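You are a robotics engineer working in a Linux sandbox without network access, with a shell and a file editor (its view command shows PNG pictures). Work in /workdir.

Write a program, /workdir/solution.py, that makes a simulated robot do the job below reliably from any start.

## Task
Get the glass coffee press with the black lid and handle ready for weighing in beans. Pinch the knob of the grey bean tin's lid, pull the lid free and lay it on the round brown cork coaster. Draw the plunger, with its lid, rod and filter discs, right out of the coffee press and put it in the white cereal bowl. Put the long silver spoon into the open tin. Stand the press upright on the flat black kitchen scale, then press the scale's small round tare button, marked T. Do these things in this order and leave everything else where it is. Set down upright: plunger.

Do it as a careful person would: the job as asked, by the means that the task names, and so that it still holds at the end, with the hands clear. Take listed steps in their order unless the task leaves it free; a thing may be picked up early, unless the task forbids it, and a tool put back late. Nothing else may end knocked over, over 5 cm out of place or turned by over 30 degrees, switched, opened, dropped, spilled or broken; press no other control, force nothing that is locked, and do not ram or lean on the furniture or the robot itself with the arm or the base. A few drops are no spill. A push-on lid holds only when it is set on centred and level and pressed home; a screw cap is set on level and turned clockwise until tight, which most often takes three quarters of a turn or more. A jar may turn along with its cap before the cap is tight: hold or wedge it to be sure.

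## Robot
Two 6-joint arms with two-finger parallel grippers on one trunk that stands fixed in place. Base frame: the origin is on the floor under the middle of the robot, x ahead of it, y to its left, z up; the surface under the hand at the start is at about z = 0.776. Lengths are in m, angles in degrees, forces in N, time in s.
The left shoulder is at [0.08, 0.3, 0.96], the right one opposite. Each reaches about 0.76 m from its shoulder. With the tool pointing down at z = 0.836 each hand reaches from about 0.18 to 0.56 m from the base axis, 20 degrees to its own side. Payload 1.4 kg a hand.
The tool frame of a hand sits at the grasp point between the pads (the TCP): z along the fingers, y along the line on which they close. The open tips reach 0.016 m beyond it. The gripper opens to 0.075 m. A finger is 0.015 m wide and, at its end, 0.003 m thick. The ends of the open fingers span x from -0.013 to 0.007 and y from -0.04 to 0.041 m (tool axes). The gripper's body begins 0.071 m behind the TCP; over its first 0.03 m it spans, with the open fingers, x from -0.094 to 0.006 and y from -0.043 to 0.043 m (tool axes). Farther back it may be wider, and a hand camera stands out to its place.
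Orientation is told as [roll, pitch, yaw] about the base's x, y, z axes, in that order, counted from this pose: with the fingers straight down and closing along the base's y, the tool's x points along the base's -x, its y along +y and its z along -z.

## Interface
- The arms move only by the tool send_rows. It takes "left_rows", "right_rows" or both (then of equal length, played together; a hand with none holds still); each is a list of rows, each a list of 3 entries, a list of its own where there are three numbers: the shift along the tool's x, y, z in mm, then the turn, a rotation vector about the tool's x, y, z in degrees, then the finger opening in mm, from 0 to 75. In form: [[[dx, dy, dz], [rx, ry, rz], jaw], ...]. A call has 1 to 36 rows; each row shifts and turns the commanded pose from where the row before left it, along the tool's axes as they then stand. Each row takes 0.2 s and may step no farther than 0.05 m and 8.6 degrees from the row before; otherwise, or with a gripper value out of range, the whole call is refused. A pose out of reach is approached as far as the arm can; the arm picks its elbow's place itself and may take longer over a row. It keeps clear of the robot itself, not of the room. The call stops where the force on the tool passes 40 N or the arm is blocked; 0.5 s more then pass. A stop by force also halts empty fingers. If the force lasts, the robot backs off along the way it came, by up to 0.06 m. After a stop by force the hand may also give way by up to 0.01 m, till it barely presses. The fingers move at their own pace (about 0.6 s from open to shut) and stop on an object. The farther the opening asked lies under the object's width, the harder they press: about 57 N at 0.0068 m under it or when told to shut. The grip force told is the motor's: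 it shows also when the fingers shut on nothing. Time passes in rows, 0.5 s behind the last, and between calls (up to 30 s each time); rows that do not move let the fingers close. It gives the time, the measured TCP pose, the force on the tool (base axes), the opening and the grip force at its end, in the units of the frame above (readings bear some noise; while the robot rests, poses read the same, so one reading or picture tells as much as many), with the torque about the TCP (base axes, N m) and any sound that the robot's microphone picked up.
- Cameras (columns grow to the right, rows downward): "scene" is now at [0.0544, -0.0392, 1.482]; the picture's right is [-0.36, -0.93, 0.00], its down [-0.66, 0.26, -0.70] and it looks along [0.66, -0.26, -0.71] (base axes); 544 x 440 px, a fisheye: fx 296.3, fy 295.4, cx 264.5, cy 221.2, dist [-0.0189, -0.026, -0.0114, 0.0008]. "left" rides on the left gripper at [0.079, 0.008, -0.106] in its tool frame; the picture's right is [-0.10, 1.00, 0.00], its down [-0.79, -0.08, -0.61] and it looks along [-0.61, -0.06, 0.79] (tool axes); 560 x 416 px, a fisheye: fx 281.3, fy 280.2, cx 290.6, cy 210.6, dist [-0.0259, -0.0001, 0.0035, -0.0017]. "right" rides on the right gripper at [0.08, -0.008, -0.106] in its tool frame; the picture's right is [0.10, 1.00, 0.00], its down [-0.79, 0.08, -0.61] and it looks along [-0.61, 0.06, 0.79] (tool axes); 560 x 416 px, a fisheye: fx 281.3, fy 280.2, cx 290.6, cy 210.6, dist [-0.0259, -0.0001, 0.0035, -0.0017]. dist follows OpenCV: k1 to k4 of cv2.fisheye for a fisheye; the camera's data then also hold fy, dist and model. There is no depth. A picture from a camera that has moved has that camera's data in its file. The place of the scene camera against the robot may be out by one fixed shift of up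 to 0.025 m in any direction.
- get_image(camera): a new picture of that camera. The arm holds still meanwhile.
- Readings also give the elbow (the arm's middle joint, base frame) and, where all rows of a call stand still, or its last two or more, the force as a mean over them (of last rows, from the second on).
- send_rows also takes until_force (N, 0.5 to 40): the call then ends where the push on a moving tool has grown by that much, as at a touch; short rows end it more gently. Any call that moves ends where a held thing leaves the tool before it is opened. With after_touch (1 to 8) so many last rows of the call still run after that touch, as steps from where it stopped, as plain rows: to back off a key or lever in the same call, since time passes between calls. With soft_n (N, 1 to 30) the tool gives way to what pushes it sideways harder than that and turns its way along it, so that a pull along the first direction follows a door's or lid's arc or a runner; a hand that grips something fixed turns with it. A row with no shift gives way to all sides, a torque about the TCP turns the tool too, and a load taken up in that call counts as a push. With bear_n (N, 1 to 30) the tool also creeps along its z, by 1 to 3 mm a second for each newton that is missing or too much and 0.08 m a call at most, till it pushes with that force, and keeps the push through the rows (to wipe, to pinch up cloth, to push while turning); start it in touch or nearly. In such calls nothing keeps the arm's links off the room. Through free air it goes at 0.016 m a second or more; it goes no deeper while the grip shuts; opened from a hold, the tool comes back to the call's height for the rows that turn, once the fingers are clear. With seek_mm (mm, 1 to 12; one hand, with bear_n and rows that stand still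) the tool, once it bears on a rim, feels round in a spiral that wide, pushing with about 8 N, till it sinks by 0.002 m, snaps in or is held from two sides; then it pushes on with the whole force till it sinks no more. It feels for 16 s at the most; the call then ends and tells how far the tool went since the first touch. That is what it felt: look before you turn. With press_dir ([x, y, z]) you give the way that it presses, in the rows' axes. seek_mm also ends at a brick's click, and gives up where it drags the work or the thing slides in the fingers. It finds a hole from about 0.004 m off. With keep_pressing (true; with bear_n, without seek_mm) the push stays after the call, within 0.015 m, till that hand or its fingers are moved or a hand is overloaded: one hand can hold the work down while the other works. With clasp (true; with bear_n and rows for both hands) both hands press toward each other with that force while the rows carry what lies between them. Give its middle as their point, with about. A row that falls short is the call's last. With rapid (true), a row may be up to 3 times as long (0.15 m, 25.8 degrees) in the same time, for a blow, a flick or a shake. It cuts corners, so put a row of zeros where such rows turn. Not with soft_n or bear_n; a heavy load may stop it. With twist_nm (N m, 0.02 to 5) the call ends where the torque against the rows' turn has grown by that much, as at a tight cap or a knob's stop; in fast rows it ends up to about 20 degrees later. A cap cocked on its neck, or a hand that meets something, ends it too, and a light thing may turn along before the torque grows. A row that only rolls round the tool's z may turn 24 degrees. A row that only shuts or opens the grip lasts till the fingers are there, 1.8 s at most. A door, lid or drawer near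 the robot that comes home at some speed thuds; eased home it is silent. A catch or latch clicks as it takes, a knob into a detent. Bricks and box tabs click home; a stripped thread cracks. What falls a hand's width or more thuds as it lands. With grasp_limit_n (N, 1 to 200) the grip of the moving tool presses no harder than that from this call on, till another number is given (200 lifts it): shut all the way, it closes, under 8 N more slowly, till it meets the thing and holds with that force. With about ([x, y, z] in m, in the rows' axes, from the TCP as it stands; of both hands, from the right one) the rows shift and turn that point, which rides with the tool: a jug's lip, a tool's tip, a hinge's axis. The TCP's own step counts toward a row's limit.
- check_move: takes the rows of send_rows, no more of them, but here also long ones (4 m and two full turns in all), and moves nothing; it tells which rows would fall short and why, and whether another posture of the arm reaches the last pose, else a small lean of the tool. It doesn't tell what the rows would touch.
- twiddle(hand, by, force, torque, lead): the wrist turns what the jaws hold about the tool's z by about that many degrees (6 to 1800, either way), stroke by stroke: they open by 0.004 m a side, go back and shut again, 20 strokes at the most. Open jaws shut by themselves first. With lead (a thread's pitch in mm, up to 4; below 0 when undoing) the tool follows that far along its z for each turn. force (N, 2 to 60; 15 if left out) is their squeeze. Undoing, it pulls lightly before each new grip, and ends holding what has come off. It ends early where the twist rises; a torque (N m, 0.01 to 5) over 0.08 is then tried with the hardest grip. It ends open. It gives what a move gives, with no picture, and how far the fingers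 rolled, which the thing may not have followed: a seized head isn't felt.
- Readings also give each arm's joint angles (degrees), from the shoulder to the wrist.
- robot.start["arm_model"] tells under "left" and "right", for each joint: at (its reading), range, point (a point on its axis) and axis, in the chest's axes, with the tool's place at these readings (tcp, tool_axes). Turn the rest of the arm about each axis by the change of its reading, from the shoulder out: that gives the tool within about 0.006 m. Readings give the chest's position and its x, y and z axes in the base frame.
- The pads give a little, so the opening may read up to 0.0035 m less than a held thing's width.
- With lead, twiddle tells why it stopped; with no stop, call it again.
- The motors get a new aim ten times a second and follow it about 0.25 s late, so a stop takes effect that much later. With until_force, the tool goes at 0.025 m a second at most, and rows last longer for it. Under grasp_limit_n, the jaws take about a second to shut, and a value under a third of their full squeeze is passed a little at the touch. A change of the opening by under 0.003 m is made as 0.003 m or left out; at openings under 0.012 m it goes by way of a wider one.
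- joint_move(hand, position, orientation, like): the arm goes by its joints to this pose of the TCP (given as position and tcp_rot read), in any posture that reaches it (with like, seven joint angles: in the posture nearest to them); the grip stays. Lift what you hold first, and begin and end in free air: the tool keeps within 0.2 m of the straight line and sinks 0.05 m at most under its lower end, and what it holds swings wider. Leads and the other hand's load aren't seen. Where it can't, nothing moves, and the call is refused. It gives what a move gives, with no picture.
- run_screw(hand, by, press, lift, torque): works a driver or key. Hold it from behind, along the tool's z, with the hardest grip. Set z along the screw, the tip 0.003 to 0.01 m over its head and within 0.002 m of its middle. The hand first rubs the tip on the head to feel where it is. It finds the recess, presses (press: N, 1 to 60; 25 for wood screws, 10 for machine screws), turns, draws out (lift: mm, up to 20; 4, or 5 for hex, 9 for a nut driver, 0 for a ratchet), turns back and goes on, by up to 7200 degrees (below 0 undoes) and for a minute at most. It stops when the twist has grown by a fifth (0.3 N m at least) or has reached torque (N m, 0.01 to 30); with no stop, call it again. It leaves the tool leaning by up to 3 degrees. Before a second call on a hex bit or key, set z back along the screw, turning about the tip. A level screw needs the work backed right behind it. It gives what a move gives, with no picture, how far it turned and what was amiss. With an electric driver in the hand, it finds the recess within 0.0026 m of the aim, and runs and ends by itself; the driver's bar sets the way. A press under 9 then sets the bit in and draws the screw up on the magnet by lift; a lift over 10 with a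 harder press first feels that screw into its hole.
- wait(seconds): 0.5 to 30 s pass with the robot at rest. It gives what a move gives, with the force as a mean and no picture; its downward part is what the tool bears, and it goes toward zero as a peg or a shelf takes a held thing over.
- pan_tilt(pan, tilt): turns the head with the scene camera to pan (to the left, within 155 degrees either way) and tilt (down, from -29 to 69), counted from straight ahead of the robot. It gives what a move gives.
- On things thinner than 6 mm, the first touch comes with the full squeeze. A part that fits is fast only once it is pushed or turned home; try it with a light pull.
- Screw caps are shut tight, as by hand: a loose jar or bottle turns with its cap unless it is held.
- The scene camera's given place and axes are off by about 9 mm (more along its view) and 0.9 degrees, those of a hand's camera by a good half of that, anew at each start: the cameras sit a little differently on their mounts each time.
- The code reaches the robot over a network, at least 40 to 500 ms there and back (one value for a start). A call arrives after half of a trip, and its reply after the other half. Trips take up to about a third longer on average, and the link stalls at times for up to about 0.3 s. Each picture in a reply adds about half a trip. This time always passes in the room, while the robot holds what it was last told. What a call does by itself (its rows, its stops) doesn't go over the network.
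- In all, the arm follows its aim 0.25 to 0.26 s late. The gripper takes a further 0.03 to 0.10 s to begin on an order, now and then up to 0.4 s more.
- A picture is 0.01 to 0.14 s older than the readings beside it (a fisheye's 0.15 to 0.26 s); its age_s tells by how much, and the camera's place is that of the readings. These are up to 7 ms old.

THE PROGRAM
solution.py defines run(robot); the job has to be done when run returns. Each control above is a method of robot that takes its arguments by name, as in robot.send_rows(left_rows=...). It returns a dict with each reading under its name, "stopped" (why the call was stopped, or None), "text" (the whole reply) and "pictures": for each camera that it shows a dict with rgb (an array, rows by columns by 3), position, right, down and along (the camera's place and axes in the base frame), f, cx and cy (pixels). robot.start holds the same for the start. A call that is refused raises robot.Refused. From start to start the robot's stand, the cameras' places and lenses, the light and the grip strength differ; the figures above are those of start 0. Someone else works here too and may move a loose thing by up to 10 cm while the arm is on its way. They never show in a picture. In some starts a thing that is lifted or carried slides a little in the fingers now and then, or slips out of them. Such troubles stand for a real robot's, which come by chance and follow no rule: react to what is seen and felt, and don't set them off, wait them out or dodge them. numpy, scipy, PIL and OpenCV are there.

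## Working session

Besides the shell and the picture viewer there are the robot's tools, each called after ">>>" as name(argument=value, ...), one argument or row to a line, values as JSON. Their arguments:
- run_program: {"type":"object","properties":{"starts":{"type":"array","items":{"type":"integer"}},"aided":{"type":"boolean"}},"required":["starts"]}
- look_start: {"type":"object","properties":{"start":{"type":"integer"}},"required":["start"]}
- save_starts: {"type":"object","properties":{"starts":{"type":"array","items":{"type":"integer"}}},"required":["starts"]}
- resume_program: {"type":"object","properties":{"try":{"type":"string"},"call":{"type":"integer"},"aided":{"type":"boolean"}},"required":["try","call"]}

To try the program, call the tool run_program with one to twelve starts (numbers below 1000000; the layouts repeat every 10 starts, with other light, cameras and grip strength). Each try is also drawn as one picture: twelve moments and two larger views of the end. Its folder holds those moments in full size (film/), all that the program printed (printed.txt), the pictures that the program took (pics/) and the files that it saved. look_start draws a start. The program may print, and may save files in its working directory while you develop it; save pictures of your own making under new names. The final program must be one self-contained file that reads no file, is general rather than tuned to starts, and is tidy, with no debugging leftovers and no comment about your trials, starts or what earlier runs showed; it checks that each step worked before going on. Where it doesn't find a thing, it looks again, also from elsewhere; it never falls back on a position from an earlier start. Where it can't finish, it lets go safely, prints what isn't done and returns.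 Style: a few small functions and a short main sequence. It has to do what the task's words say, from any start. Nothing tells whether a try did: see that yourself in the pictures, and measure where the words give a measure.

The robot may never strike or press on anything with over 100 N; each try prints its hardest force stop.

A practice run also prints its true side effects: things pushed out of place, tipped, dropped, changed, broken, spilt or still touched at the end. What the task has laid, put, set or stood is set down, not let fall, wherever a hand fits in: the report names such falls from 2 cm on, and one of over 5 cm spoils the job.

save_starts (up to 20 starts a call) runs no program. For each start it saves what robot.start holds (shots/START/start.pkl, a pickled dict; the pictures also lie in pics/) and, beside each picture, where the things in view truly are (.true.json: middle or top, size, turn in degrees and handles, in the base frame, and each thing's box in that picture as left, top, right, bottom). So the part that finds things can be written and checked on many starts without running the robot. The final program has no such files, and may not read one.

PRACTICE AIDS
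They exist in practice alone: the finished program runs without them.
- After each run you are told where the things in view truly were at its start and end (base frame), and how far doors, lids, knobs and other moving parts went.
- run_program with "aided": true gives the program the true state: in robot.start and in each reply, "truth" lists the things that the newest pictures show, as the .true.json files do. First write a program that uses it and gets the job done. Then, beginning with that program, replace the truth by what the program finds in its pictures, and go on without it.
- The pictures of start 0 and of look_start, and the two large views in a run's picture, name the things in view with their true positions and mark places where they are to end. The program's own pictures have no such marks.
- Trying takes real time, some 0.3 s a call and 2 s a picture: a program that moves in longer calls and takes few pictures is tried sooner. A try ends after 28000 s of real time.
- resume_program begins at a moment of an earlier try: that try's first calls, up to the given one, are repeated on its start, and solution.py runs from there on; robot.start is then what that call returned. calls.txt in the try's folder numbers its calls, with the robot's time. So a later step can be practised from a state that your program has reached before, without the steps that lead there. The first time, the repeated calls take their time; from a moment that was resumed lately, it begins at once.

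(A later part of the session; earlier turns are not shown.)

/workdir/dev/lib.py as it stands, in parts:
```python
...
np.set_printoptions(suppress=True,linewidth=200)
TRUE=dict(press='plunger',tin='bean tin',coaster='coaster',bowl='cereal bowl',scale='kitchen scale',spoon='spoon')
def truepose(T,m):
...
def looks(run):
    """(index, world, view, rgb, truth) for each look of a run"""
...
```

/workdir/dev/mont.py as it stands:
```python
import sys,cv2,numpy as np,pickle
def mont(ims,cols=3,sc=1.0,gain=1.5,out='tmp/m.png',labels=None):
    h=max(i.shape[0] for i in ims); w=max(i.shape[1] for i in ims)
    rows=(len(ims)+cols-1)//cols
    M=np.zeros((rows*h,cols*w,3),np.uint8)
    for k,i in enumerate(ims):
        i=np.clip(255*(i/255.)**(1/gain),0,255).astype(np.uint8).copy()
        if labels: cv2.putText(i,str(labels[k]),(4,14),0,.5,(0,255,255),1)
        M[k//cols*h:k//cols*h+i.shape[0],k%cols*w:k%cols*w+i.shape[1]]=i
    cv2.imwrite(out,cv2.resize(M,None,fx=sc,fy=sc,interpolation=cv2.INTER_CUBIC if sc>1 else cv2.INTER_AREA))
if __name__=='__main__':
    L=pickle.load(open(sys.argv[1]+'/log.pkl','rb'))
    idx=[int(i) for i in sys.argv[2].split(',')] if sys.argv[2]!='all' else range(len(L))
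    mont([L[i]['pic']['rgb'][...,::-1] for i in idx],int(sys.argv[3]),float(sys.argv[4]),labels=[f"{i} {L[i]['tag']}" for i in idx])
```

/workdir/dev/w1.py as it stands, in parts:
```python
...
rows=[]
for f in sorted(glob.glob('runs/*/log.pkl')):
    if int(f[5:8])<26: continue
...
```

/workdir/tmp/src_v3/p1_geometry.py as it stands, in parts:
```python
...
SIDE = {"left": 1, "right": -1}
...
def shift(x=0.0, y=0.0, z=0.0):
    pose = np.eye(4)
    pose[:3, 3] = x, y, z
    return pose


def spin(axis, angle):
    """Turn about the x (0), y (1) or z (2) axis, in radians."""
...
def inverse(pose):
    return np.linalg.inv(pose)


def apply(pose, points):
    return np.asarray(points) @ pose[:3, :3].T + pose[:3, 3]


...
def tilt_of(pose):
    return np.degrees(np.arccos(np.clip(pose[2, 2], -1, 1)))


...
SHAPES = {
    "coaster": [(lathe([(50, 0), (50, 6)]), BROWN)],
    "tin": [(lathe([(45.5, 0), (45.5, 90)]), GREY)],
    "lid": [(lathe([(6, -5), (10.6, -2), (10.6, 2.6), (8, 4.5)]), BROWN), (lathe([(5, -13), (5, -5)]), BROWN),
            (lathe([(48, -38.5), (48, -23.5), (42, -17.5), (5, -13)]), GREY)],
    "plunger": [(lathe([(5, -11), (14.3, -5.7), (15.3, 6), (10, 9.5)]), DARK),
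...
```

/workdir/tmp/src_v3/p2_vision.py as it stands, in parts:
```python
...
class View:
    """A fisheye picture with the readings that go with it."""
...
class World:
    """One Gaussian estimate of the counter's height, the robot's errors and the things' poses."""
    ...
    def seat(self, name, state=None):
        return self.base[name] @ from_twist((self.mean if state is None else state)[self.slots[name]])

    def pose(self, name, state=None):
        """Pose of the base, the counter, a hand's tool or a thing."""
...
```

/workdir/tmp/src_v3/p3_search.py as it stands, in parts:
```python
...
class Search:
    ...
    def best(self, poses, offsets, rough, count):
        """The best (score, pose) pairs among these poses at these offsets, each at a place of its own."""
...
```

View /workdir/tmp/m.png

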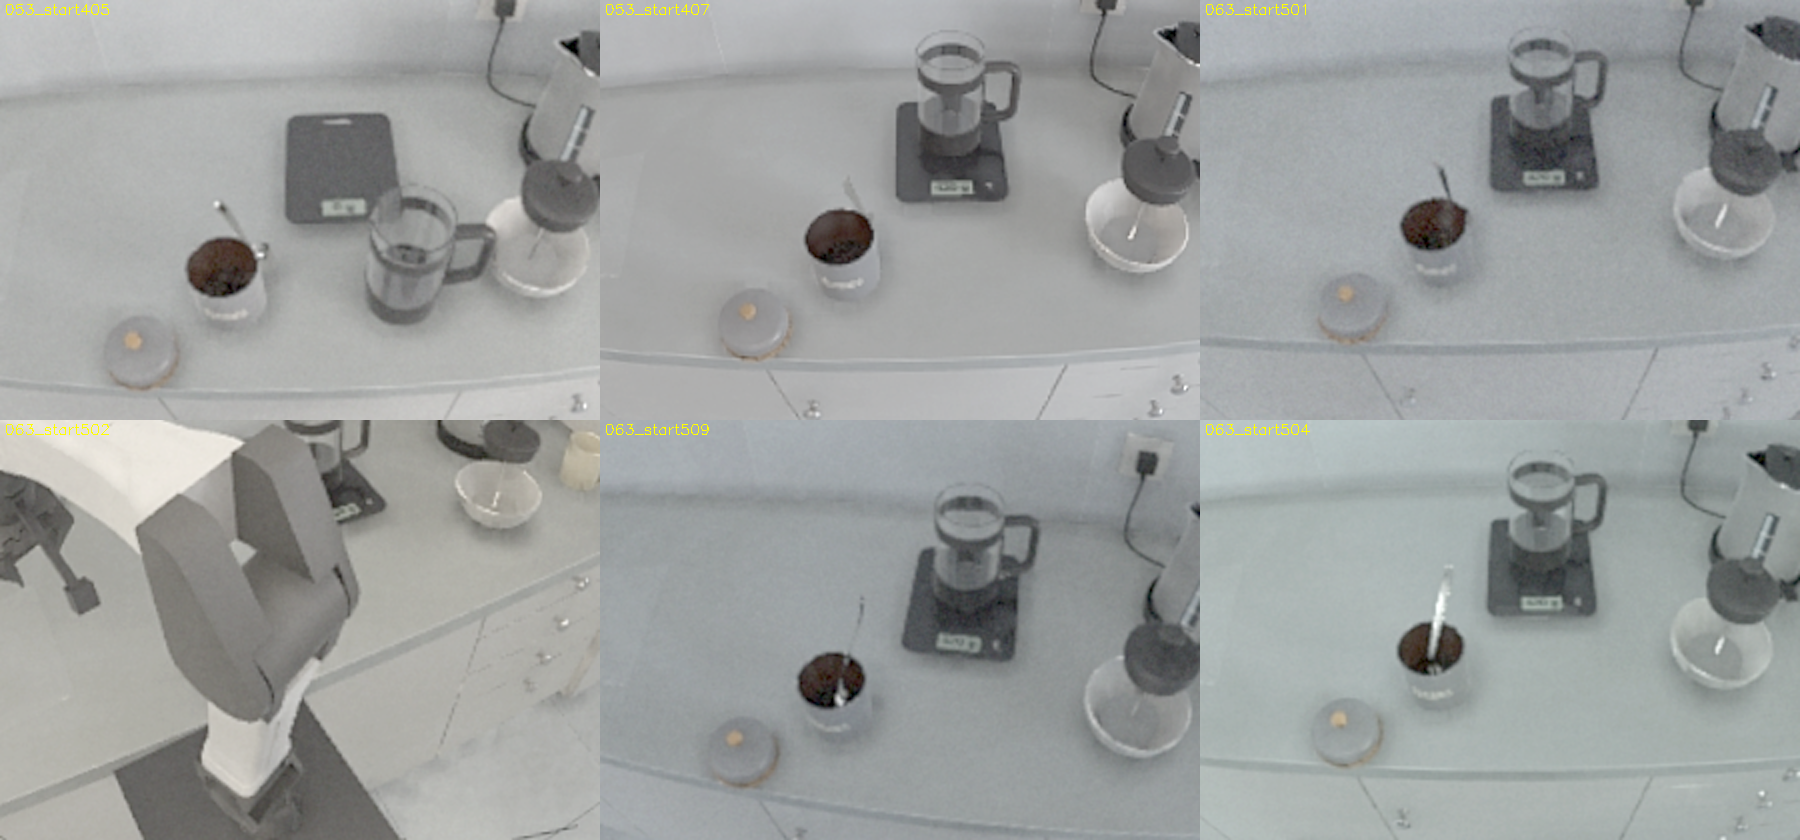

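```bash
cd /workdir && cat > dev/w2.py <<'E'
from lib import *
D=[]
for f in sorted(glob.glob('runs/*/log.pkl')):
    if int(f[5:8])<20: continue
    try: seq=[x for x in looks(f[:-8])]
    except Exception as e: print(f,e); continue
    o=[]
    for k,(n,w,v,rgb,t) in enumerate(seq):
        h=w.holder.get('spoon')
        if h in SIDE and v.camera==h and 'spoon' in t:
            P=w.pose('spoon'); s=t['spoon']; off=w.pose('tin')[:3,3]+[0,0,.045]-np.array(t['bean tin']['centre'])
            c=apply(inverse(P),np.array(s['centre'])+off)-[0,0,.008]
            foot=min(apply(P,p)[:,2].min() for p,_ in SHAPES['spoon'])
            o.append('w%.1f t%.0f/%d c(%.0f,%.0f,%.0f)'%(v.opening[h]*1000,tilt_of(P),s['tilt'],*c*1000))
            D.append((f[5:-8],n,w,v,rgb,t))
    e=seq[-1][-1] if seq else {}
    if 'spoon' in e:
        d=np.subtract(e['spoon']['centre'],e['bean tin']['centre'])*1000
        print('%-14s'%f[5:-8],' | '.join(o),'END r%.0f z%.0f t%d'%(np.hypot(*d[:2]),d[2],e['spoon']['tilt']))
pickle.dump([(a,n,w.__dict__,v.__dict__,rgb,t) for a,n,w,v,rgb,t in D],open('tmp/held.pkl','wb'))
E
OMP_NUM_THREADS=1 python3 dev/w2.py | cut -c1-150
```

```text
020_start11    w1.6 t1/42 c(4,-5,4) | w1.6 t59/75 c(9,-5,8) END r28 z31 t47
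020_start12    w7.6 t0/20 c(1,-5,-1) | w1.6 t59/102 c(-2,-4,-2) END r34 z39 t98
020_start15    w1.7 t1/73 c(-1,-3,4) | w1.7 t59/90 c(-3,-6,4) END r31 z33 t51
020_start34     END r81 z-36 t17
020_start7     w7.2 t1/1 c(-7,-1,-1) | w7.2 t59/59 c(-9,1,1) END r30 z32 t47
022_start11    w1.6 t42/38 c(5,7,-1) | w1.6 t59/59 c(5,5,1) END r28 z31 t47
022_start16     END r153 z-36 t0
022_start17    w8.1 t4/7 c(1,1,-1) | w8.1 t59/59 c(0,1,2) END r27 z31 t47
022_start18    w8.8 t4/2 c(9,0,-1) | w8.8 t58/59 c(8,-2,2) END r27 z30 t47
022_start19    w8.1 t3/19 c(2,1,0) | w8.4 t3/17 c(7,2,0) | w8.1 t3/20 c(3,2,1) | w8.1 t59/62 c(2,3,2) END r28 z31 t48
022_start20    w8.1 t4/4 c(2,1,-0) | w8.1 t59/59 c(1,-0,1) END r28 z31 t47
022_start27     END r152 z-36 t0
022_start34    w1.8 t55/53 c(5,7,1) | w1.8 t59/60 c(6,-0,2) END r29 z32 t49
022_start45    w2.0 t54/55 c(9,4,-13) | w2.0 t59/59 c(12,-2,-1) END r30 z32 t49
022_start5     w1.9 t55/54 c(13,4,-8) | w1.9 t59/59 c(15,-1,2) END r30 z32 t48
022_start54    w1.7 t51/48 c(3,2,-3) | w1.7 t59/59 c(1,-3,4) END r30 z32 t49
022_start9     w1.7 t46/42 c(1,6,-1) | w1.7 t59/59 c(6,3,-0) END r30 z31 t48
026_start103    END r153 z-36 t0
026_start12    w7.8 t2/20 c(2,-3,-0) | w7.8 t59/63 c(-1,4,4) END r28 z31 t48
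026_start16     END r153 z-36 t0
026_start54    w1.7 t60/58 c(10,4,1) | w1.7 t59/59 c(10,3,-6) END r30 z31 t49
026_start66    w1.8 t49/46 c(17,14,1) | w1.8 t59/59 c(11,8,-16) END r30 z32 t52
026_start84    w1.7 t57/54 c(5,6,5) | w1.9 t59/58 c(4,9,3) END r31 z33 t51
026_start94    w1.8 t61/59 c(0,2,0) | w1.8 t59/59 c(1,-3,-10) END r31 z32 t48
026_start95    w1.7 t58/57 c(6,1,-19) | w1.7 t60/60 c(1,10,0) END r64 z-35 t17
027_start16    w8.3 t4/3 c(3,-1,-1) | w8.3 t59/59 c(2,0,-0) END r29 z31 t48
027_start30    w7.8 t4/2 c(-1,1,-1) | w7.8 t59/59 c(-4,3,-2) END r30 z32 t48
027_start66    w1.8 t56/54 c(4,3,-1) | w1.8 t59/59 c(8,-1,4) END r30 z32 t48
027_start95    w1.7 t54/53 c(7,7,-12) | w1.7 t60/59 c(7,2,1) END r29 z31 t48
028_start200   w7.5 t3/15 c(-2,1,-0) | w7.5 t58/61 c(-4,2,1) END r27 z32 t47
028_start201   w7.2 t9/6 c(-5,-1,-4) | w7.2 t58/60 c(-7,2,-3) END r29 z32 t48
028_start202   w8.2 t23/11 c(9,-0,-8) | w8.2 t59/60 c(5,-2,-2) END r30 z32 t49
028_start203   w7.7 t2/10 c(-2,-0,0) | w7.7 t58/59 c(-2,1,2) END r28 z31 t47
028_start204   w8.4 t2/10 c(6,3,-1) | w8.4 t59/60 c(4,1,2) END r28 z31 t47
028_start205   w8.5 t4/2 c(7,0,0) | w8.5 t59/59 c(3,1,1) END r27 z31 t48
028_start206   w8.0 t3/13 c(3,1,0) | w8.0 t59/63 c(1,3,-0) END r32 z33 t53
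028_start207   w8.4 t3/8 c(4,2,-2) | w8.4 t59/59 c(3,1,0) END r30 z32 t48
028_start208   w7.7 t3/24 c(2,2,-0) | w7.7 t58/63 c(0,0,1) END r27 z32 t68
028_start209   w8.0 t3/18 c(0,2,-0) | w8.0 t59/61 c(-2,3,0) END r30 z32 t49
028_start210   w1.6 t52/49 c(4,2,-1) | w1.6 t59/60 c(3,2,0) END r30 z32 t49
028_start211   w7.4 t9/11 c(-8,0,-1) | w7.3 t59/59 c(-10,-1,1) END r30 z33 t48
030_start206   w7.7 t3/18 c(-0,2,1) | w7.7 t59/62 c(-2,1,1) END r28 z31 t48
030_start212   w8.1 t8/1 c(1,-0,-0) | w8.1 t59/62 c(1,0,0) END r30 z33 t49
030_start213   w8.0 t3/13 c(1,1,-1) | w8.0 t58/60 c(2,0,1) END r29 z31 t48
030_start214   w7.9 t4/1 c(-2,0,-1) | w7.9 t58/59 c(-2,0,-1) END r30 z31 t48
030_start215   w1.6 t41/37 c(4,6,-3) | w1.6 t64/62 c(4,6,3) END r29 z32 t47
030_start216   w8.3 t4/4 c(4,-2,-1) | w8.3 t59/60 c(3,0,-0) END r29 z32 t48
030_start217   w8.2 t2/15 c(6,3,-0) | w8.2 t59/61 c(4,3,2) END r28 z30 t48
030_start218   w8.4 t1/4 c(4,0,-1) | w8.4 t59/59 c(4,1,1) END r29 z31 t48
030_start219   w8.6 t4/1 c(6,2,-2) | w8.6 t58/59 c(3,2,-1) END r28 z31 t48
030_start220   w7.7 t3/19 c(-2,3,-1) | w7.7 t59/61 c(-3,1,0) END r31 z33 t49
030_start221   w7.6 t9/3 c(-4,-0,-2) | w7.6 t59/59 c(-5,-2,-0) END r30 z32 t48
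030_start84     END r158 z-36 t14
031_start11     END r155 z-36 t14
031_start215   w1.6 t50/49 c(-4,2,-3) | w1.6 t59/58 c(3,1,-3) END r29 z32 t48
031_start222   w7.7 t9/0 c(2,-0,-0) | w7.7 t59/62 c(-0,-0,-2) END r31 z33 t49
031_start34    w1.8 t55/53 c(11,2,-2) | w1.8 t59/58 c(15,-3,1) END r30 z31 t49
031_start45    w1.6 t51/48 c(-1,2,-1) | w1.6 t59/59 c(-6,6,6) END r28 z31 t47
031_start5     w1.9 t52/47 c(3,-0,-1) | w1.9 t59/60 c(-1,-1,5) END r29 z31 t48
031_start84    w1.7 t56/51 c(-3,-0,4) | w1.7 t59/60 c(-14,4,9) END r28 z31 t48
031_start9      END r106 z-36 t14
033_start11    w1.6 t35/30 c(-1,2,3) | w1.6 t59/60 c(-4,1,6) END r31 z32 t49
033_start223   w8.4 t4/3 c(3,1,-2) | w8.4 t58/59 c(0,-2,1) END r34 z34 t53
033_start224   w7.8 t3/16 c(1,1,-0) | w7.8 t59/61 c(-1,1,0) END r30 z32 t49
033_start54    w1.7 t50/47 c(4,4,-1) | w1.7 t59/59 c(7,0,-1) END r30 z32 t49
033_start66    w1.8 t54/51 c(-7,4,-0) | w1.8 t59/59 c(-3,-1,-2) END r33 z33 t50
033_start9     w2.0 t45/42 c(3,4,0) | w2.0 t59/59 c(8,0,-1) END r28 z30 t48
033_start94    w1.8 t49/47 c(0,3,-1) | w1.8 t59/59 c(4,1,-1) END r30 z32 t48
033_start95    w1.7 t54/52 c(-2,4,0) | w1.7 t75/74 c(-1,4,-2) END r28 z31 t48
035_start225   w8.5 t10/10 c(5,-0,-2) | w8.5 t59/67 c(2,-1,-5) END r35 z35 t55
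035_start226   w8.0 t3/17 c(2,0,0) | w8.0 t59/61 c(1,3,0) END r29 z32 t48
035_start227   w8.1 t3/17 c(3,-1,-0) | w8.1 t58/61 c(2,3,2) END r28 z31 t48
035_start228   w8.4 t4/1 c(9,-1,-3) | w8.6 t59/62 c(9,-2,-0) END r27 z29 t50
035_start94    w1.8 t60/58 c(-6,4,-0) | w1.8 t60/60 c(-4,1,0) END r31 z32 t48
035_start95    w2.0 t54/53 c(14,3,-7) | w2.0 t59/59 c(14,-1,4) END r31 z34 t51
036_start103    END r153 z-36 t0
036_start223   w7.3 t4/14 c(-1,1,-3) | w7.3 t58/60 c(-4,-2,1) END r29 z31 t48
037_start226   w8.4 t3/16 c(7,1,-1) | w8.4 t1/13 c(8,2,-0) | w8.4 t3/17 c(5,1,-1) | w8.4 t59/61 c(4,4,0) END r29 z31 t48
037_start227   w8.6 t2/16 c(8,1,-3) | w8.6 t0/14 c(9,2,-1) | w8.3 t3/35 c(-2,2,-11) | w1.8 t58/100 c(-5,4,-10) END r159 z-36 t177
037_start95    w2.0 t50/49 c(6,1,-5) | w2.0 t50/49 c(8,1,-4) END r161 z-36 t14
040_start11    w1.6 t41/37 c(5,1,1) | w1.6 t40/37 c(5,1,-0) | w1.6 t36/33 c(6,2,-1) | w1.6 t59/59 c(7,-1,1) END r31 z33 t49
040_start226   w8.8 t3/32 c(-1,4,-9) | w8.4 t0/36 c(-0,5,-9) | w8.0 t4/15 c(0,1,-1) | w8.0 t59/60 c(-1,-3,1) END r27 z30 t48
040_start227   w8.7 t3/16 c(4,-0,-1) | w8.7 t0/13 c(3,-0,-0) | w8.2 t3/20 c(6,0,-2) | w8.2 t58/62 c(6,2,2) END r28 z30 t48
040_start229   w8.6 t3/16 c(5,3,1) | w8.6 t1/13 c(6,3,2) | w8.6 t3/13 c(7,2,2) | w8.6 t58/61 c(2,2,1) END r28 z31 t48
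040_start230   w1.6 t56/51 c(8,-8,3) | w1.6 t59/60 c(-4,-9,10) END r32 z34 t51
040_start95    w1.7 t50/49 c(8,6,-3) | w1.7 t50/52 c(11,14,-4) | w1.7 t35/33 c(13,5,-8) | w1.7 t76/75 c(11,7,1) END r27 z30 t51
041_start231   w1.6 t40/37 c(-0,-3,-2) | w1.6 t59/60 c(-1,-3,0) END r30 z32 t49
041_start232   w8.3 t9/6 c(3,-1,0) | w8.3 t59/59 c(0,1,2) END r28 z31 t48
041_start233   w8.4 t3/16 c(5,1,-3) | w8.4 t59/61 c(3,3,1) END r28 z30 t48
041_start234   w8.4 t3/16 c(8,1,-1) | w8.4 t58/60 c(9,-1,3) END r27 z31 t48
041_start235   w8.1 t4/35 c(-4,-2,-7) | w1.9 t59/101 c(-9,-3,-10) END r38 z49 t106
041_start236   w8.2 t3/16 c(1,2,1) | w7.8 t58/61 c(0,1,2) END r28 z32 t48
043_start103    END r154 z-36 t0
043_start306   w1.7 t55/52 c(4,3,-1) | w1.7 t59/61 c(4,1,-1) END r29 z31 t48
049_start103   w1.8 t4/93 c(4,-3,0) | w1.8 t58/97 c(2,-7,1) END r29 z34 t82
049_start1083  w1.8 t5/92 c(1,-3,-0) | w1.8 t59/97 c(-1,-6,3) END r29 z30 t55
049_start27    w1.8 t68/65 c(4,2,6) | w1.8 t75/75 c(3,5,-0) END r30 z32 t51
049_start307   w1.6 t54/52 c(-3,0,-0) | w1.6 t63/63 c(-2,-0,-0) END r28 z30 t48
050_start1025  w1.7 t54/53 c(-4,-1,-14) | w1.7 t59/59 c(1,-2,-3) END r29 z31 t48
050_start1034  w1.9 t60/58 c(7,1,-0) | w1.9 t63/63 c(9,2,1) END r28 z31 t49
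050_start1059  w1.9 t52/45 c(-4,-3,5) | w1.9 t59/61 c(-15,1,9) END r29 z31 t48
050_start1081  w1.8 t55/54 c(7,1,2) | w1.8 t75/75 c(4,0,0) END r27 z31 t48
051_start1007  w1.8 t69/67 c(-12,-1,-1) | w1.8 t76/75 c(-10,-2,-3) END r28 z30 t48
051_start103   w8.0 t4/22 c(5,-1,-1) | w8.0 t58/62 c(2,-2,1) END r29 z31 t48
051_start1055  w1.7 t49/48 c(-4,4,-8) | w1.9 t45/43 c(12,2,-9) | w1.9 t59/59 c(15,3,-1) END r27 z30 t49
051_start1076  w1.6 t54/52 c(7,7,0) | w1.6 t59/61 c(11,2,-1) END r29 z32 t48
051_start1091  w1.8 t46/44 c(2,1,-2) | w1.8 t59/58 c(7,-5,2) END r31 z32 t48
051_start306   w1.7 t40/37 c(6,-1,-0) | w1.9 t59/60 c(11,-2,2) END r31 z32 t49
052_start1055  w1.9 t52/47 c(2,-3,0) | w1.9 t59/60 c(-4,-1,5) END r31 z33 t48
052_start1065  w1.7 t55/52 c(-6,-2,-5) | w1.7 t59/58 c(-7,-5,4) END r30 z31 t48
052_start1085  w2.2 t50/46 c(1,-3,1) | w2.2 t59/60 c(-1,-4,6) END r30 z31 t49
052_start1091  w1.7 t45/42 c(7,-0,-0) | w1.8 t59/59 c(10,-3,1) END r31 z32 t49
060_start409    END r153 z-36 t0
061_start2      END r153 z-36 t0
061_start409    END r153 z-36 t0
061_start5      END r154 z-36 t0
062_start2      END r151 z-36 t0
062_start409    END r153 z-36 t0
062_start5      END r154 z-36 t0
```

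```bash
cd /workdir && cat > dev/held.py <<'E'
from lib import *
def load():
    for a,n,wd,vd,rgb,t in pickle.load(open('tmp/held.pkl','rb')):
        w=World.__new__(World); w.__dict__=wd; v=View.__new__(View); v.__dict__=vd
        yield a,n,w,v,rgb,t
def bright(rgb): return np.clip((rgb[...,::-1]/255.)**0.7*290,0,255).astype(np.uint8).copy()
E
cat > dev/w3.py <<'E'
from held import *
D=list(load()); print(len(D))
sel=[i for i in range(len(D)) if i+1==len(D) or D[i+1][0]!=D[i][0]]
pick=[i for i in sel if D[i][0] in ('020_start12','037_start227','041_start235','035_start225','049_start103','049_start1083')]+sel[5::4]
mont([bright(D[i][4])[0:240,170:390] for i in pick[:32]],8,1.0,labels=[D[i][0].replace('start','') for i in pick[:32]])
E
OMP_NUM_THREADS=1 python3 dev/w3.py
```

```text
221
```

View /workdir/tmp/m.png

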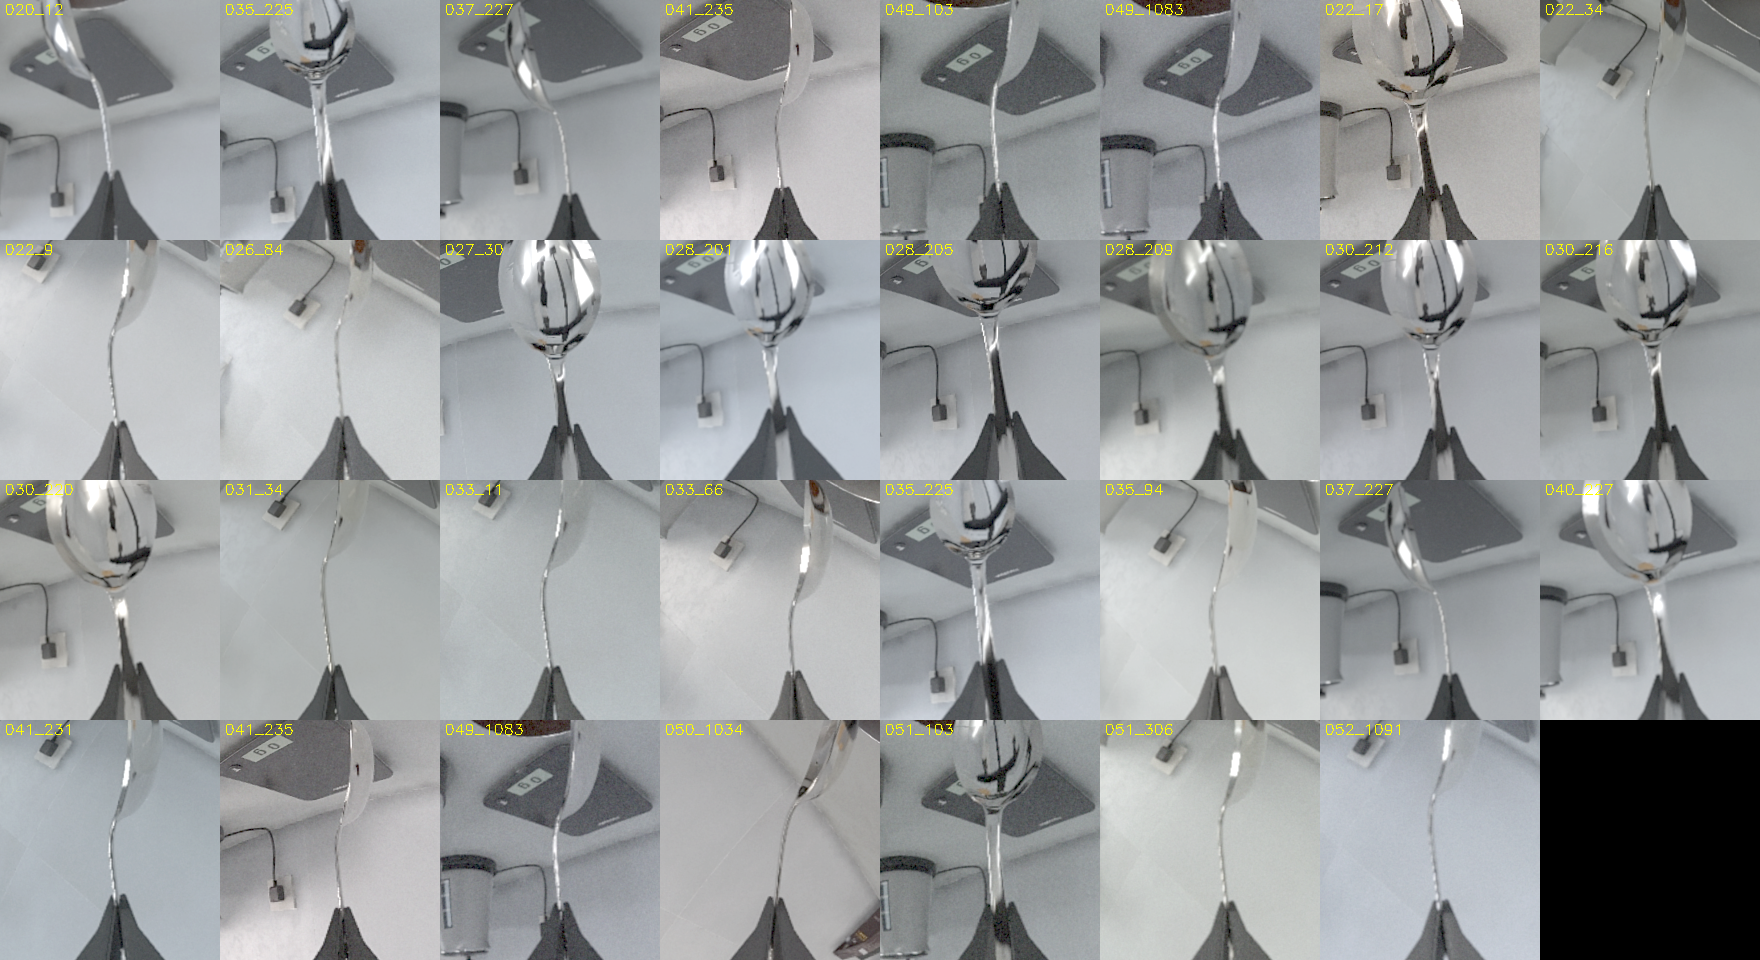

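```bash
cd /workdir && cat > dev/w4.py <<'E'
from held import *
D=list(load())
print(D[5][5]['spoon'])
def true_pose(w,t):
    h=w.holder['spoon']; s=t['spoon']; T=w.pose(h); S=w.seat('spoon'); best=None
    box=np.array(list(itertools.product([-.5,.5],repeat=3)))*s['size']
    for a in range(-30,61,1):
        for r in range(-100,101,4):
            P=T@shift(z=.008)@spin(1,-np.radians(a))@shift(z=-.008)@S@spin(1,-.16)@spin(0,np.radians(r))@spin(1,.16)
            dy=((np.degrees(np.arctan2(P[1,0],P[0,0]))-s['yaw']+180)%360-180)*np.hypot(P[0,0],P[1,0])
            e=dy**2+(tilt_of(P)-s['tilt'])**2+((np.ptp(apply(P,box)[:,2])-np.ptp(s['foot_top_z']))*500)**2+(r/15)**2+(a/20)**2
            if best is None or e<best[0]: best=e,a,r
    return best
if __name__=='__main__':
  last=None
  for a,n,w,v,rgb,t in D:
    if int(a[:3])<27: continue
    e,sw,r=true_pose(w,t)
    if a!=last: print('\n%-14s'%a,end=''); last=a
    print(' | w%.0f s%d r%d e%.0f'%(v.opening[v.camera]*1000,sw,r,e**.5),end='')
E
OMP_NUM_THREADS=1 python3 dev/w4.py > tmp/w4.txt; head -1 tmp/w4.txt; tail -n +3 tmp/w4.txt | sed 's/start//' | awk '{printf "%-60s%s", $0, (NR%2?"":"\n")}'
```

```text
{'name': 'spoon', 'centre': [0.467, 0.09, 0.968], 'size': [0.189, 0.039, 0.018], 'yaw': 145.0, 'tilt': 90, 'foot_top_z': [0.878, 1.057], 'handles': [[0.479, 0.082, 0.99]]}
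027_16    | w8 s0 r0 e1 | w8 s0 r0 e1                       027_30    | w8 s1 r-4 e2 | w8 s0 r-4 e0                     
027_66    | w2 s-4 r0 e2 | w2 s-4 r0 e0                     027_95    | w2 s-3 r0 e1 | w2 s-3 r4 e1                     
028_200   | w8 s1 r12 e2 | w8 s1 r16 e1                     028_201   | w7 s-1 r-4 e1 | w7 s1 r-12 e1                   
028_202   | w8 s0 r-12 e1 | w8 s1 r-8 e1                    028_203   | w8 s1 r8 e2 | w8 s-1 r16 e1                     
028_204   | w8 s-1 r8 e1 | w8 s0 r16 e1                     028_205   | w8 s-1 r-4 e2 | w8 s0 r0 e0                     
028_206   | w8 s1 r8 e2 | w8 s4 r12 e1                      028_207   | w8 s1 r4 e2 | w8 s-1 r16 e1                     
028_208   | w8 s1 r20 e2 | w8 s3 r16 e1                     028_209   | w8 s0 r16 e1 | w8 s1 r16 e1                     
028_210   | w2 s-6 r0 e2 | w2 s-3 r-4 e1                    028_211   | w7 s0 r4 e2 | w7 s0 r4 e1                       
030_206   | w8 s1 r16 e1 | w8 s2 r16 e1                     030_212   | w8 s0 r-8 e1 | w8 s3 r-8 e1                     
030_213   | w8 s0 r12 e2 | w8 s1 r12 e1                     030_214   | w8 s-1 r-4 e0 | w8 s1 r0 e1                     
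030_215   | w2 s-7 r4 e1 | w2 s-5 r4 e1                     030_216   | w8 s0 r0 e1 | w8 s1 r4 e0                       
030_217   | w8 s2 r12 e1 | w8 s1 r16 e1                     030_218   | w8 s-1 r4 e1 | w8 s0 r8 e1                      
030_219   | w9 s0 r-4 e1 | w9 s1 r0 e1                      030_220   | w8 s1 r16 e1 | w8 s1 r16 e1                     
030_221   | w8 s0 r-12 e1 | w8 s0 r-4 e0                    031_215   | w2 s-3 r0 e1 | w2 s-2 r4 e1                     
031_222   | w8 s0 r-8 e1 | w8 s3 r-12 e1                    031_34    | w2 s-4 r0 e2 | w2 s-4 r4 e1                     
031_45    | w2 s-6 r4 e2 | w2 s-5 r0 e0                     031_5     | w2 s-5 r4 e1 | w2 s0 r-4 e1                     
031_84    | w2 s-4 r4 e2 | w2 s-2 r-8 e1                    033_11    | w2 s-13 r4 e2 | w2 s-8 r-4 e1                   
033_223   | w8 s0 r0 e1 | w8 s0 r0 e1                       033_224   | w8 s1 r12 e1 | w8 s1 r16 e1                     
033_54    | w2 s-5 r4 e2 | w2 s-4 r4 e0                     033_66    | w2 s-5 r4 e2 | w2 s-5 r0 e0                     
033_9     | w2 s-8 r4 e2 | w2 s-5 r0 e0                     033_94    | w2 s-5 r0 e1 | w2 s-5 r0 e0                     
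033_95    | w2 s-5 r0 e2 | w2 s-5 r0 e1                     035_225   | w8 s1 r0 e1 | w8 s8 r4 e1                       
035_226   | w8 s0 r16 e2 | w8 s1 r16 e1                     035_227   | w8 s1 r16 e2 | w8 s1 r16 e1                     
035_228   | w8 s-1 r-4 e1 | w9 s3 r0 e1                     035_94    | w2 s-2 r0 e2 | w2 s-3 r0 e0                     
035_95    | w2 s-4 r0 e1 | w2 s-3 r0 e0                     036_223   | w7 s0 r-12 e2 | w7 s1 r-12 e1                   
037_226   | w8 s1 r12 e2 | w8 s1 r12 e2 | w8 s0 r16 e2 | w8 s0 r20 e2037_227   | w9 s1 r12 e2 | w9 s1 r16 e2 | w8 s19 r28 e3 | w2 s30 r88 e6
037_95    | w2 s-3 r0 e1 | w2 s-3 r0 e1                     040_11    | w2 s-10 r4 e2 | w2 s-9 r0 e2 | w2 s-10 r0 e2 | w2 s-10 r0 e1
040_226   | w9 s19 r24 e2 | w8 s-20 r32 e2 | w8 s1 r-12 e1 | w8 s1 r-8 e1040_227   | w9 s1 r12 e1 | w9 s1 r12 e2 | w8 s1 r16 e2 | w8 s1 r20 e2
040_229   | w9 s1 r12 e2 | w9 s-1 r12 e2 | w9 s1 r8 e3 | w9 s1 r16 e1040_230   | w2 s-3 r4 e2 | w2 s-1 r8 e1                     
040_95    | w2 s-3 r0 e1 | w2 s12 r0 e1 | w2 s-6 r0 e2 | w2 s-5 r0 e1041_231   | w2 s-10 r0 e2 | w2 s-9 r-4 e1                   
041_232   | w8 s0 r-4 e1 | w8 s0 r-4 e0                     041_233   | w8 s1 r12 e2 | w8 s1 r16 e1                     
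041_234   | w8 s1 r12 e2 | w8 s0 r16 e1                     041_235   | w8 s20 r-24 e3 | w2 s33 r-76 e6                 
041_236   | w8 s1 r12 e2 | w8 s1 r16 e1                     043_306   | w2 s-4 r4 e3 | w2 s-2 r-8 e1                    
049_103   | w2 s12 r-88 e6 | w2 s8 r-88 e6                  049_1083  | w2 s4 r-88 e6 | w2 s5 r-88 e6                   
049_27    | w2 s-2 r4 e2 | w2 s-1 r0 e1                     049_307   | w2 s-4 r0 e2 | w2 s-3 r0 e0                     
050_1025  | w2 s-1 r0 e1 | w2 s-5 r4 e1                     050_1034  | w2 s-3 r0 e1 | w2 s-3 r0 e0                     
050_1059  | w2 s-7 r4 e3 | w2 s-4 r-8 e1                    050_1081  | w2 s-5 r0 e1 | w2 s-4 r0 e1                     
051_1007  | w2 s-1 r0 e2 | w2 s-1 r0 e1                     051_103   | w8 s1 r-20 e2 | w8 s1 r-20 e2                   
051_1055  | w2 s-4 r0 e1 | w2 s-6 r0 e1 | w2 s-6 r0 e0      051_1076  | w2 s-4 r0 e1 | w2 s-3 r-8 e1                    
051_1091  | w2 s-6 r0 e2 | w2 s-5 r4 e1                     051_306   | w2 s-10 r0 e2 | w2 s-8 r-4 e1                   
052_1055  | w2 s-6 r4 e1 | w2 s-1 r-4 e1                    052_1065  | w2 s-2 r4 e1 | w2 s-2 r4 e1                     
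052_1085  | w2 s-6 r4 e1 | w2 s-4 r-4 e1                    052_1091  | w2 s-7 r4 e2 | w2 s-7 r0 e1                     
```

```bash
cd /workdir && for f in runs/0{33,35,36,37,40,41,43,49,50,51,52}_*/out.txt; do g=$(grep -E "GRIP spoon|missed the spoon|spoon slipped|swept" $f | sed -E 's/GRIP spoon (.)[a-z]+ z/\1/; s/ turn.*//; s/TROUBLE the //' | tr '\n' ' '); echo "$(basename $(dirname $f) | sed s/start//) $g"; done | tr -s ' ' | awk '{printf "%-75s%s", $0, (NR%2?"":"\n")}' ; python3 - <<'E'
import cv2,sys,glob,numpy as np
sys.path.insert(0,'dev')
from mont import mont
L=[('053_start405',i) for i in ('151','153','156','158')]+[('053_start407',i) for i in ('173','175','177','180')]+[('063_start501',i) for i in ('211','213','215','217')]+[('063_start502',i) for i in ('200','202','204','207')]
ims=[np.clip((cv2.imread(glob.glob(f'runs/{s}/pics/{i}_*.png')[0])/255.)**0.7*300,0,255).astype(np.uint8)[:260] for s,i in L]
mont(ims,4,0.85,labels=[a[-3:]+' '+b for a,b in L])
E
```

```text
033_11 l [ 0.17 0.75 -0.63] cpu 29 fingers missed the spoon l [ 0.17 0.81 -0.56] cpu 40 033_223 l [ 0.17 -0.09 -0.98] cpu 31                                       
033_224 l [-0. 0.09 -1. ] cpu 31                                           033_54 l [ 0.17 0.63 -0.75] cpu 28                                         
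033_66 l [ 0.34 0.54 -0.77] cpu 28                                         033_9 l [ 0.17 0.7 -0.7 ] cpu 28                                           
033_94 l [ 0.17 0.56 -0.81] cpu 28 fingers missed the spoon l [ 0.17 0.63 -0.75] cpu 39 033_95 l [ 0.17 0.63 -0.75] cpu 29 r [-0.17 0.56 -0.81] cpu 40 fingers missed the spoon r [-0.34 0.54 -0.77] cpu 51 
035_225 l [-0. 0.09 -1. ] cpu 30 fingers missed the spoon l [ 0.17 -0.17 -0.97] cpu 43 035_226 l [-0. 0.09 -1. ] cpu 32                                           
035_227 l [-0. 0.09 -1. ] cpu 31                                           035_228 l [ 0.17 0.09 -0.98] cpu 31 l [ 0.17 0.09 -0.98] cpu 42            
035_94 l [ 0.17 0.56 -0.81] cpu 28 l [ 0.34 0.47 -0.81] cpu 41             035_95 l [ 0.34 0.54 -0.77] cpu 28                                         
036_103                                                                    036_223 l [ 0.17 -0.09 -0.98]                                              
037_226 l [-0. 0.09 -1. ] l [-0. 0.09 -1. ]                                037_227 l [-0. 0.09 -1. ] l [-0. 0.09 -1. ] l [-0. 0.09 -1. ]              
037_95 l [ 0.17 0.63 -0.75] l [-0. 0.71 -0.71] fingers missed the spoon l [-0. 0.71 -0.71] fingers missed the spoon l [-0.17 0.75 -0.63] fingers missed the spoon l [-0.34 0.77 -0.54] fingers missed the spoon r [-0. 0.09 -1. ] l [-0.34 0.77 -0.54] fingers missed the spoon 040_11 l [ 0.17 0.75 -0.63] l [-0.17 0.81 -0.56] l [-0. 0.82 -0.57] l [-0. 0.82 -0.57] 
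040_226 l [-0. 0.09 -1. ] l [ 0.17 -0.09 -0.98]                            040_227 l [-0. 0.09 -1. ] l [-0. 0.09 -1. ]                                
040_229 l [-0. 0.09 -1. ] l [-0. 0.09 -1. ]                                040_230 l [ 0.17 0.56 -0.81]                                               
040_95 l [ 0.17 0.63 -0.75] l [-0. 0.77 -0.64] fingers missed the spoon l [-0.17 0.81 -0.56] fingers missed the spoon l [-0.34 0.77 -0.54] 041_231 l [ 0.17 0.75 -0.63]                                               
041_232 l [-0. 0.17 -0.98]                                                 041_233 l [-0. 0.09 -1. ]                                                  
041_234 l [-0. 0.09 -1. ] l [-0. 0.09 -1. ]                                041_235 l [-0. -0.09 -1. ] l [-0. -0.09 -1. ]                              
041_236 l [-0. 0.09 -1. ]                                                  043_103                                                                    
043_306 l [ 0.17 0.56 -0.81]                                               049_103 l [ 0.17 -0.09 -0.98]                                              
049_1083 l [ 0.17 -0.09 -0.98]                                             049_27 GRIP sweep swept r [-0. 0.71 -0.71] GRIP sweep swept r [-0.17 0.34 -0.93] 
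049_307 GRIP sweep swept r [-0. 0.57 -0.82]                                050_1025 l [ 0.34 0.47 -0.81] l [ 0.34 0.47 -0.81] l [ 0.17 0.56 -0.81]    
050_1034 GRIP sweep swept GRIP sweep swept r [ 0.17 0.49 -0.85]            050_1059 l [ 0.34 0.6 -0.72]                                               
050_1081 r [-0.17 0.56 -0.81]                                              051_1007 GRIP sweep swept r [-0.17 0.42 -0.89] GRIP sweep swept r [-0.17 0.34 -0.93] 
051_103 l [ 0.17 -0.09 -0.98]                                              051_1055 l [ 0.17 0.63 -0.75] spoon slipped l [ 0.17 0.7 -0.7 ]            
051_1076 l [ 0.17 0.56 -0.81]                                              051_1091 l [ 0.34 0.66 -0.66]                                              
051_306 l [ 0.17 0.56 -0.81] l [ 0.17 0.75 -0.63]                          052_1055 l [ 0.17 0.63 -0.75]                                              
052_1065 l [ 0.34 0.54 -0.77]                                              052_1085 l [ 0.17 0.63 -0.75]                                              
052_1091 l [ 0.17 0.7 -0.7 ]                                               
```

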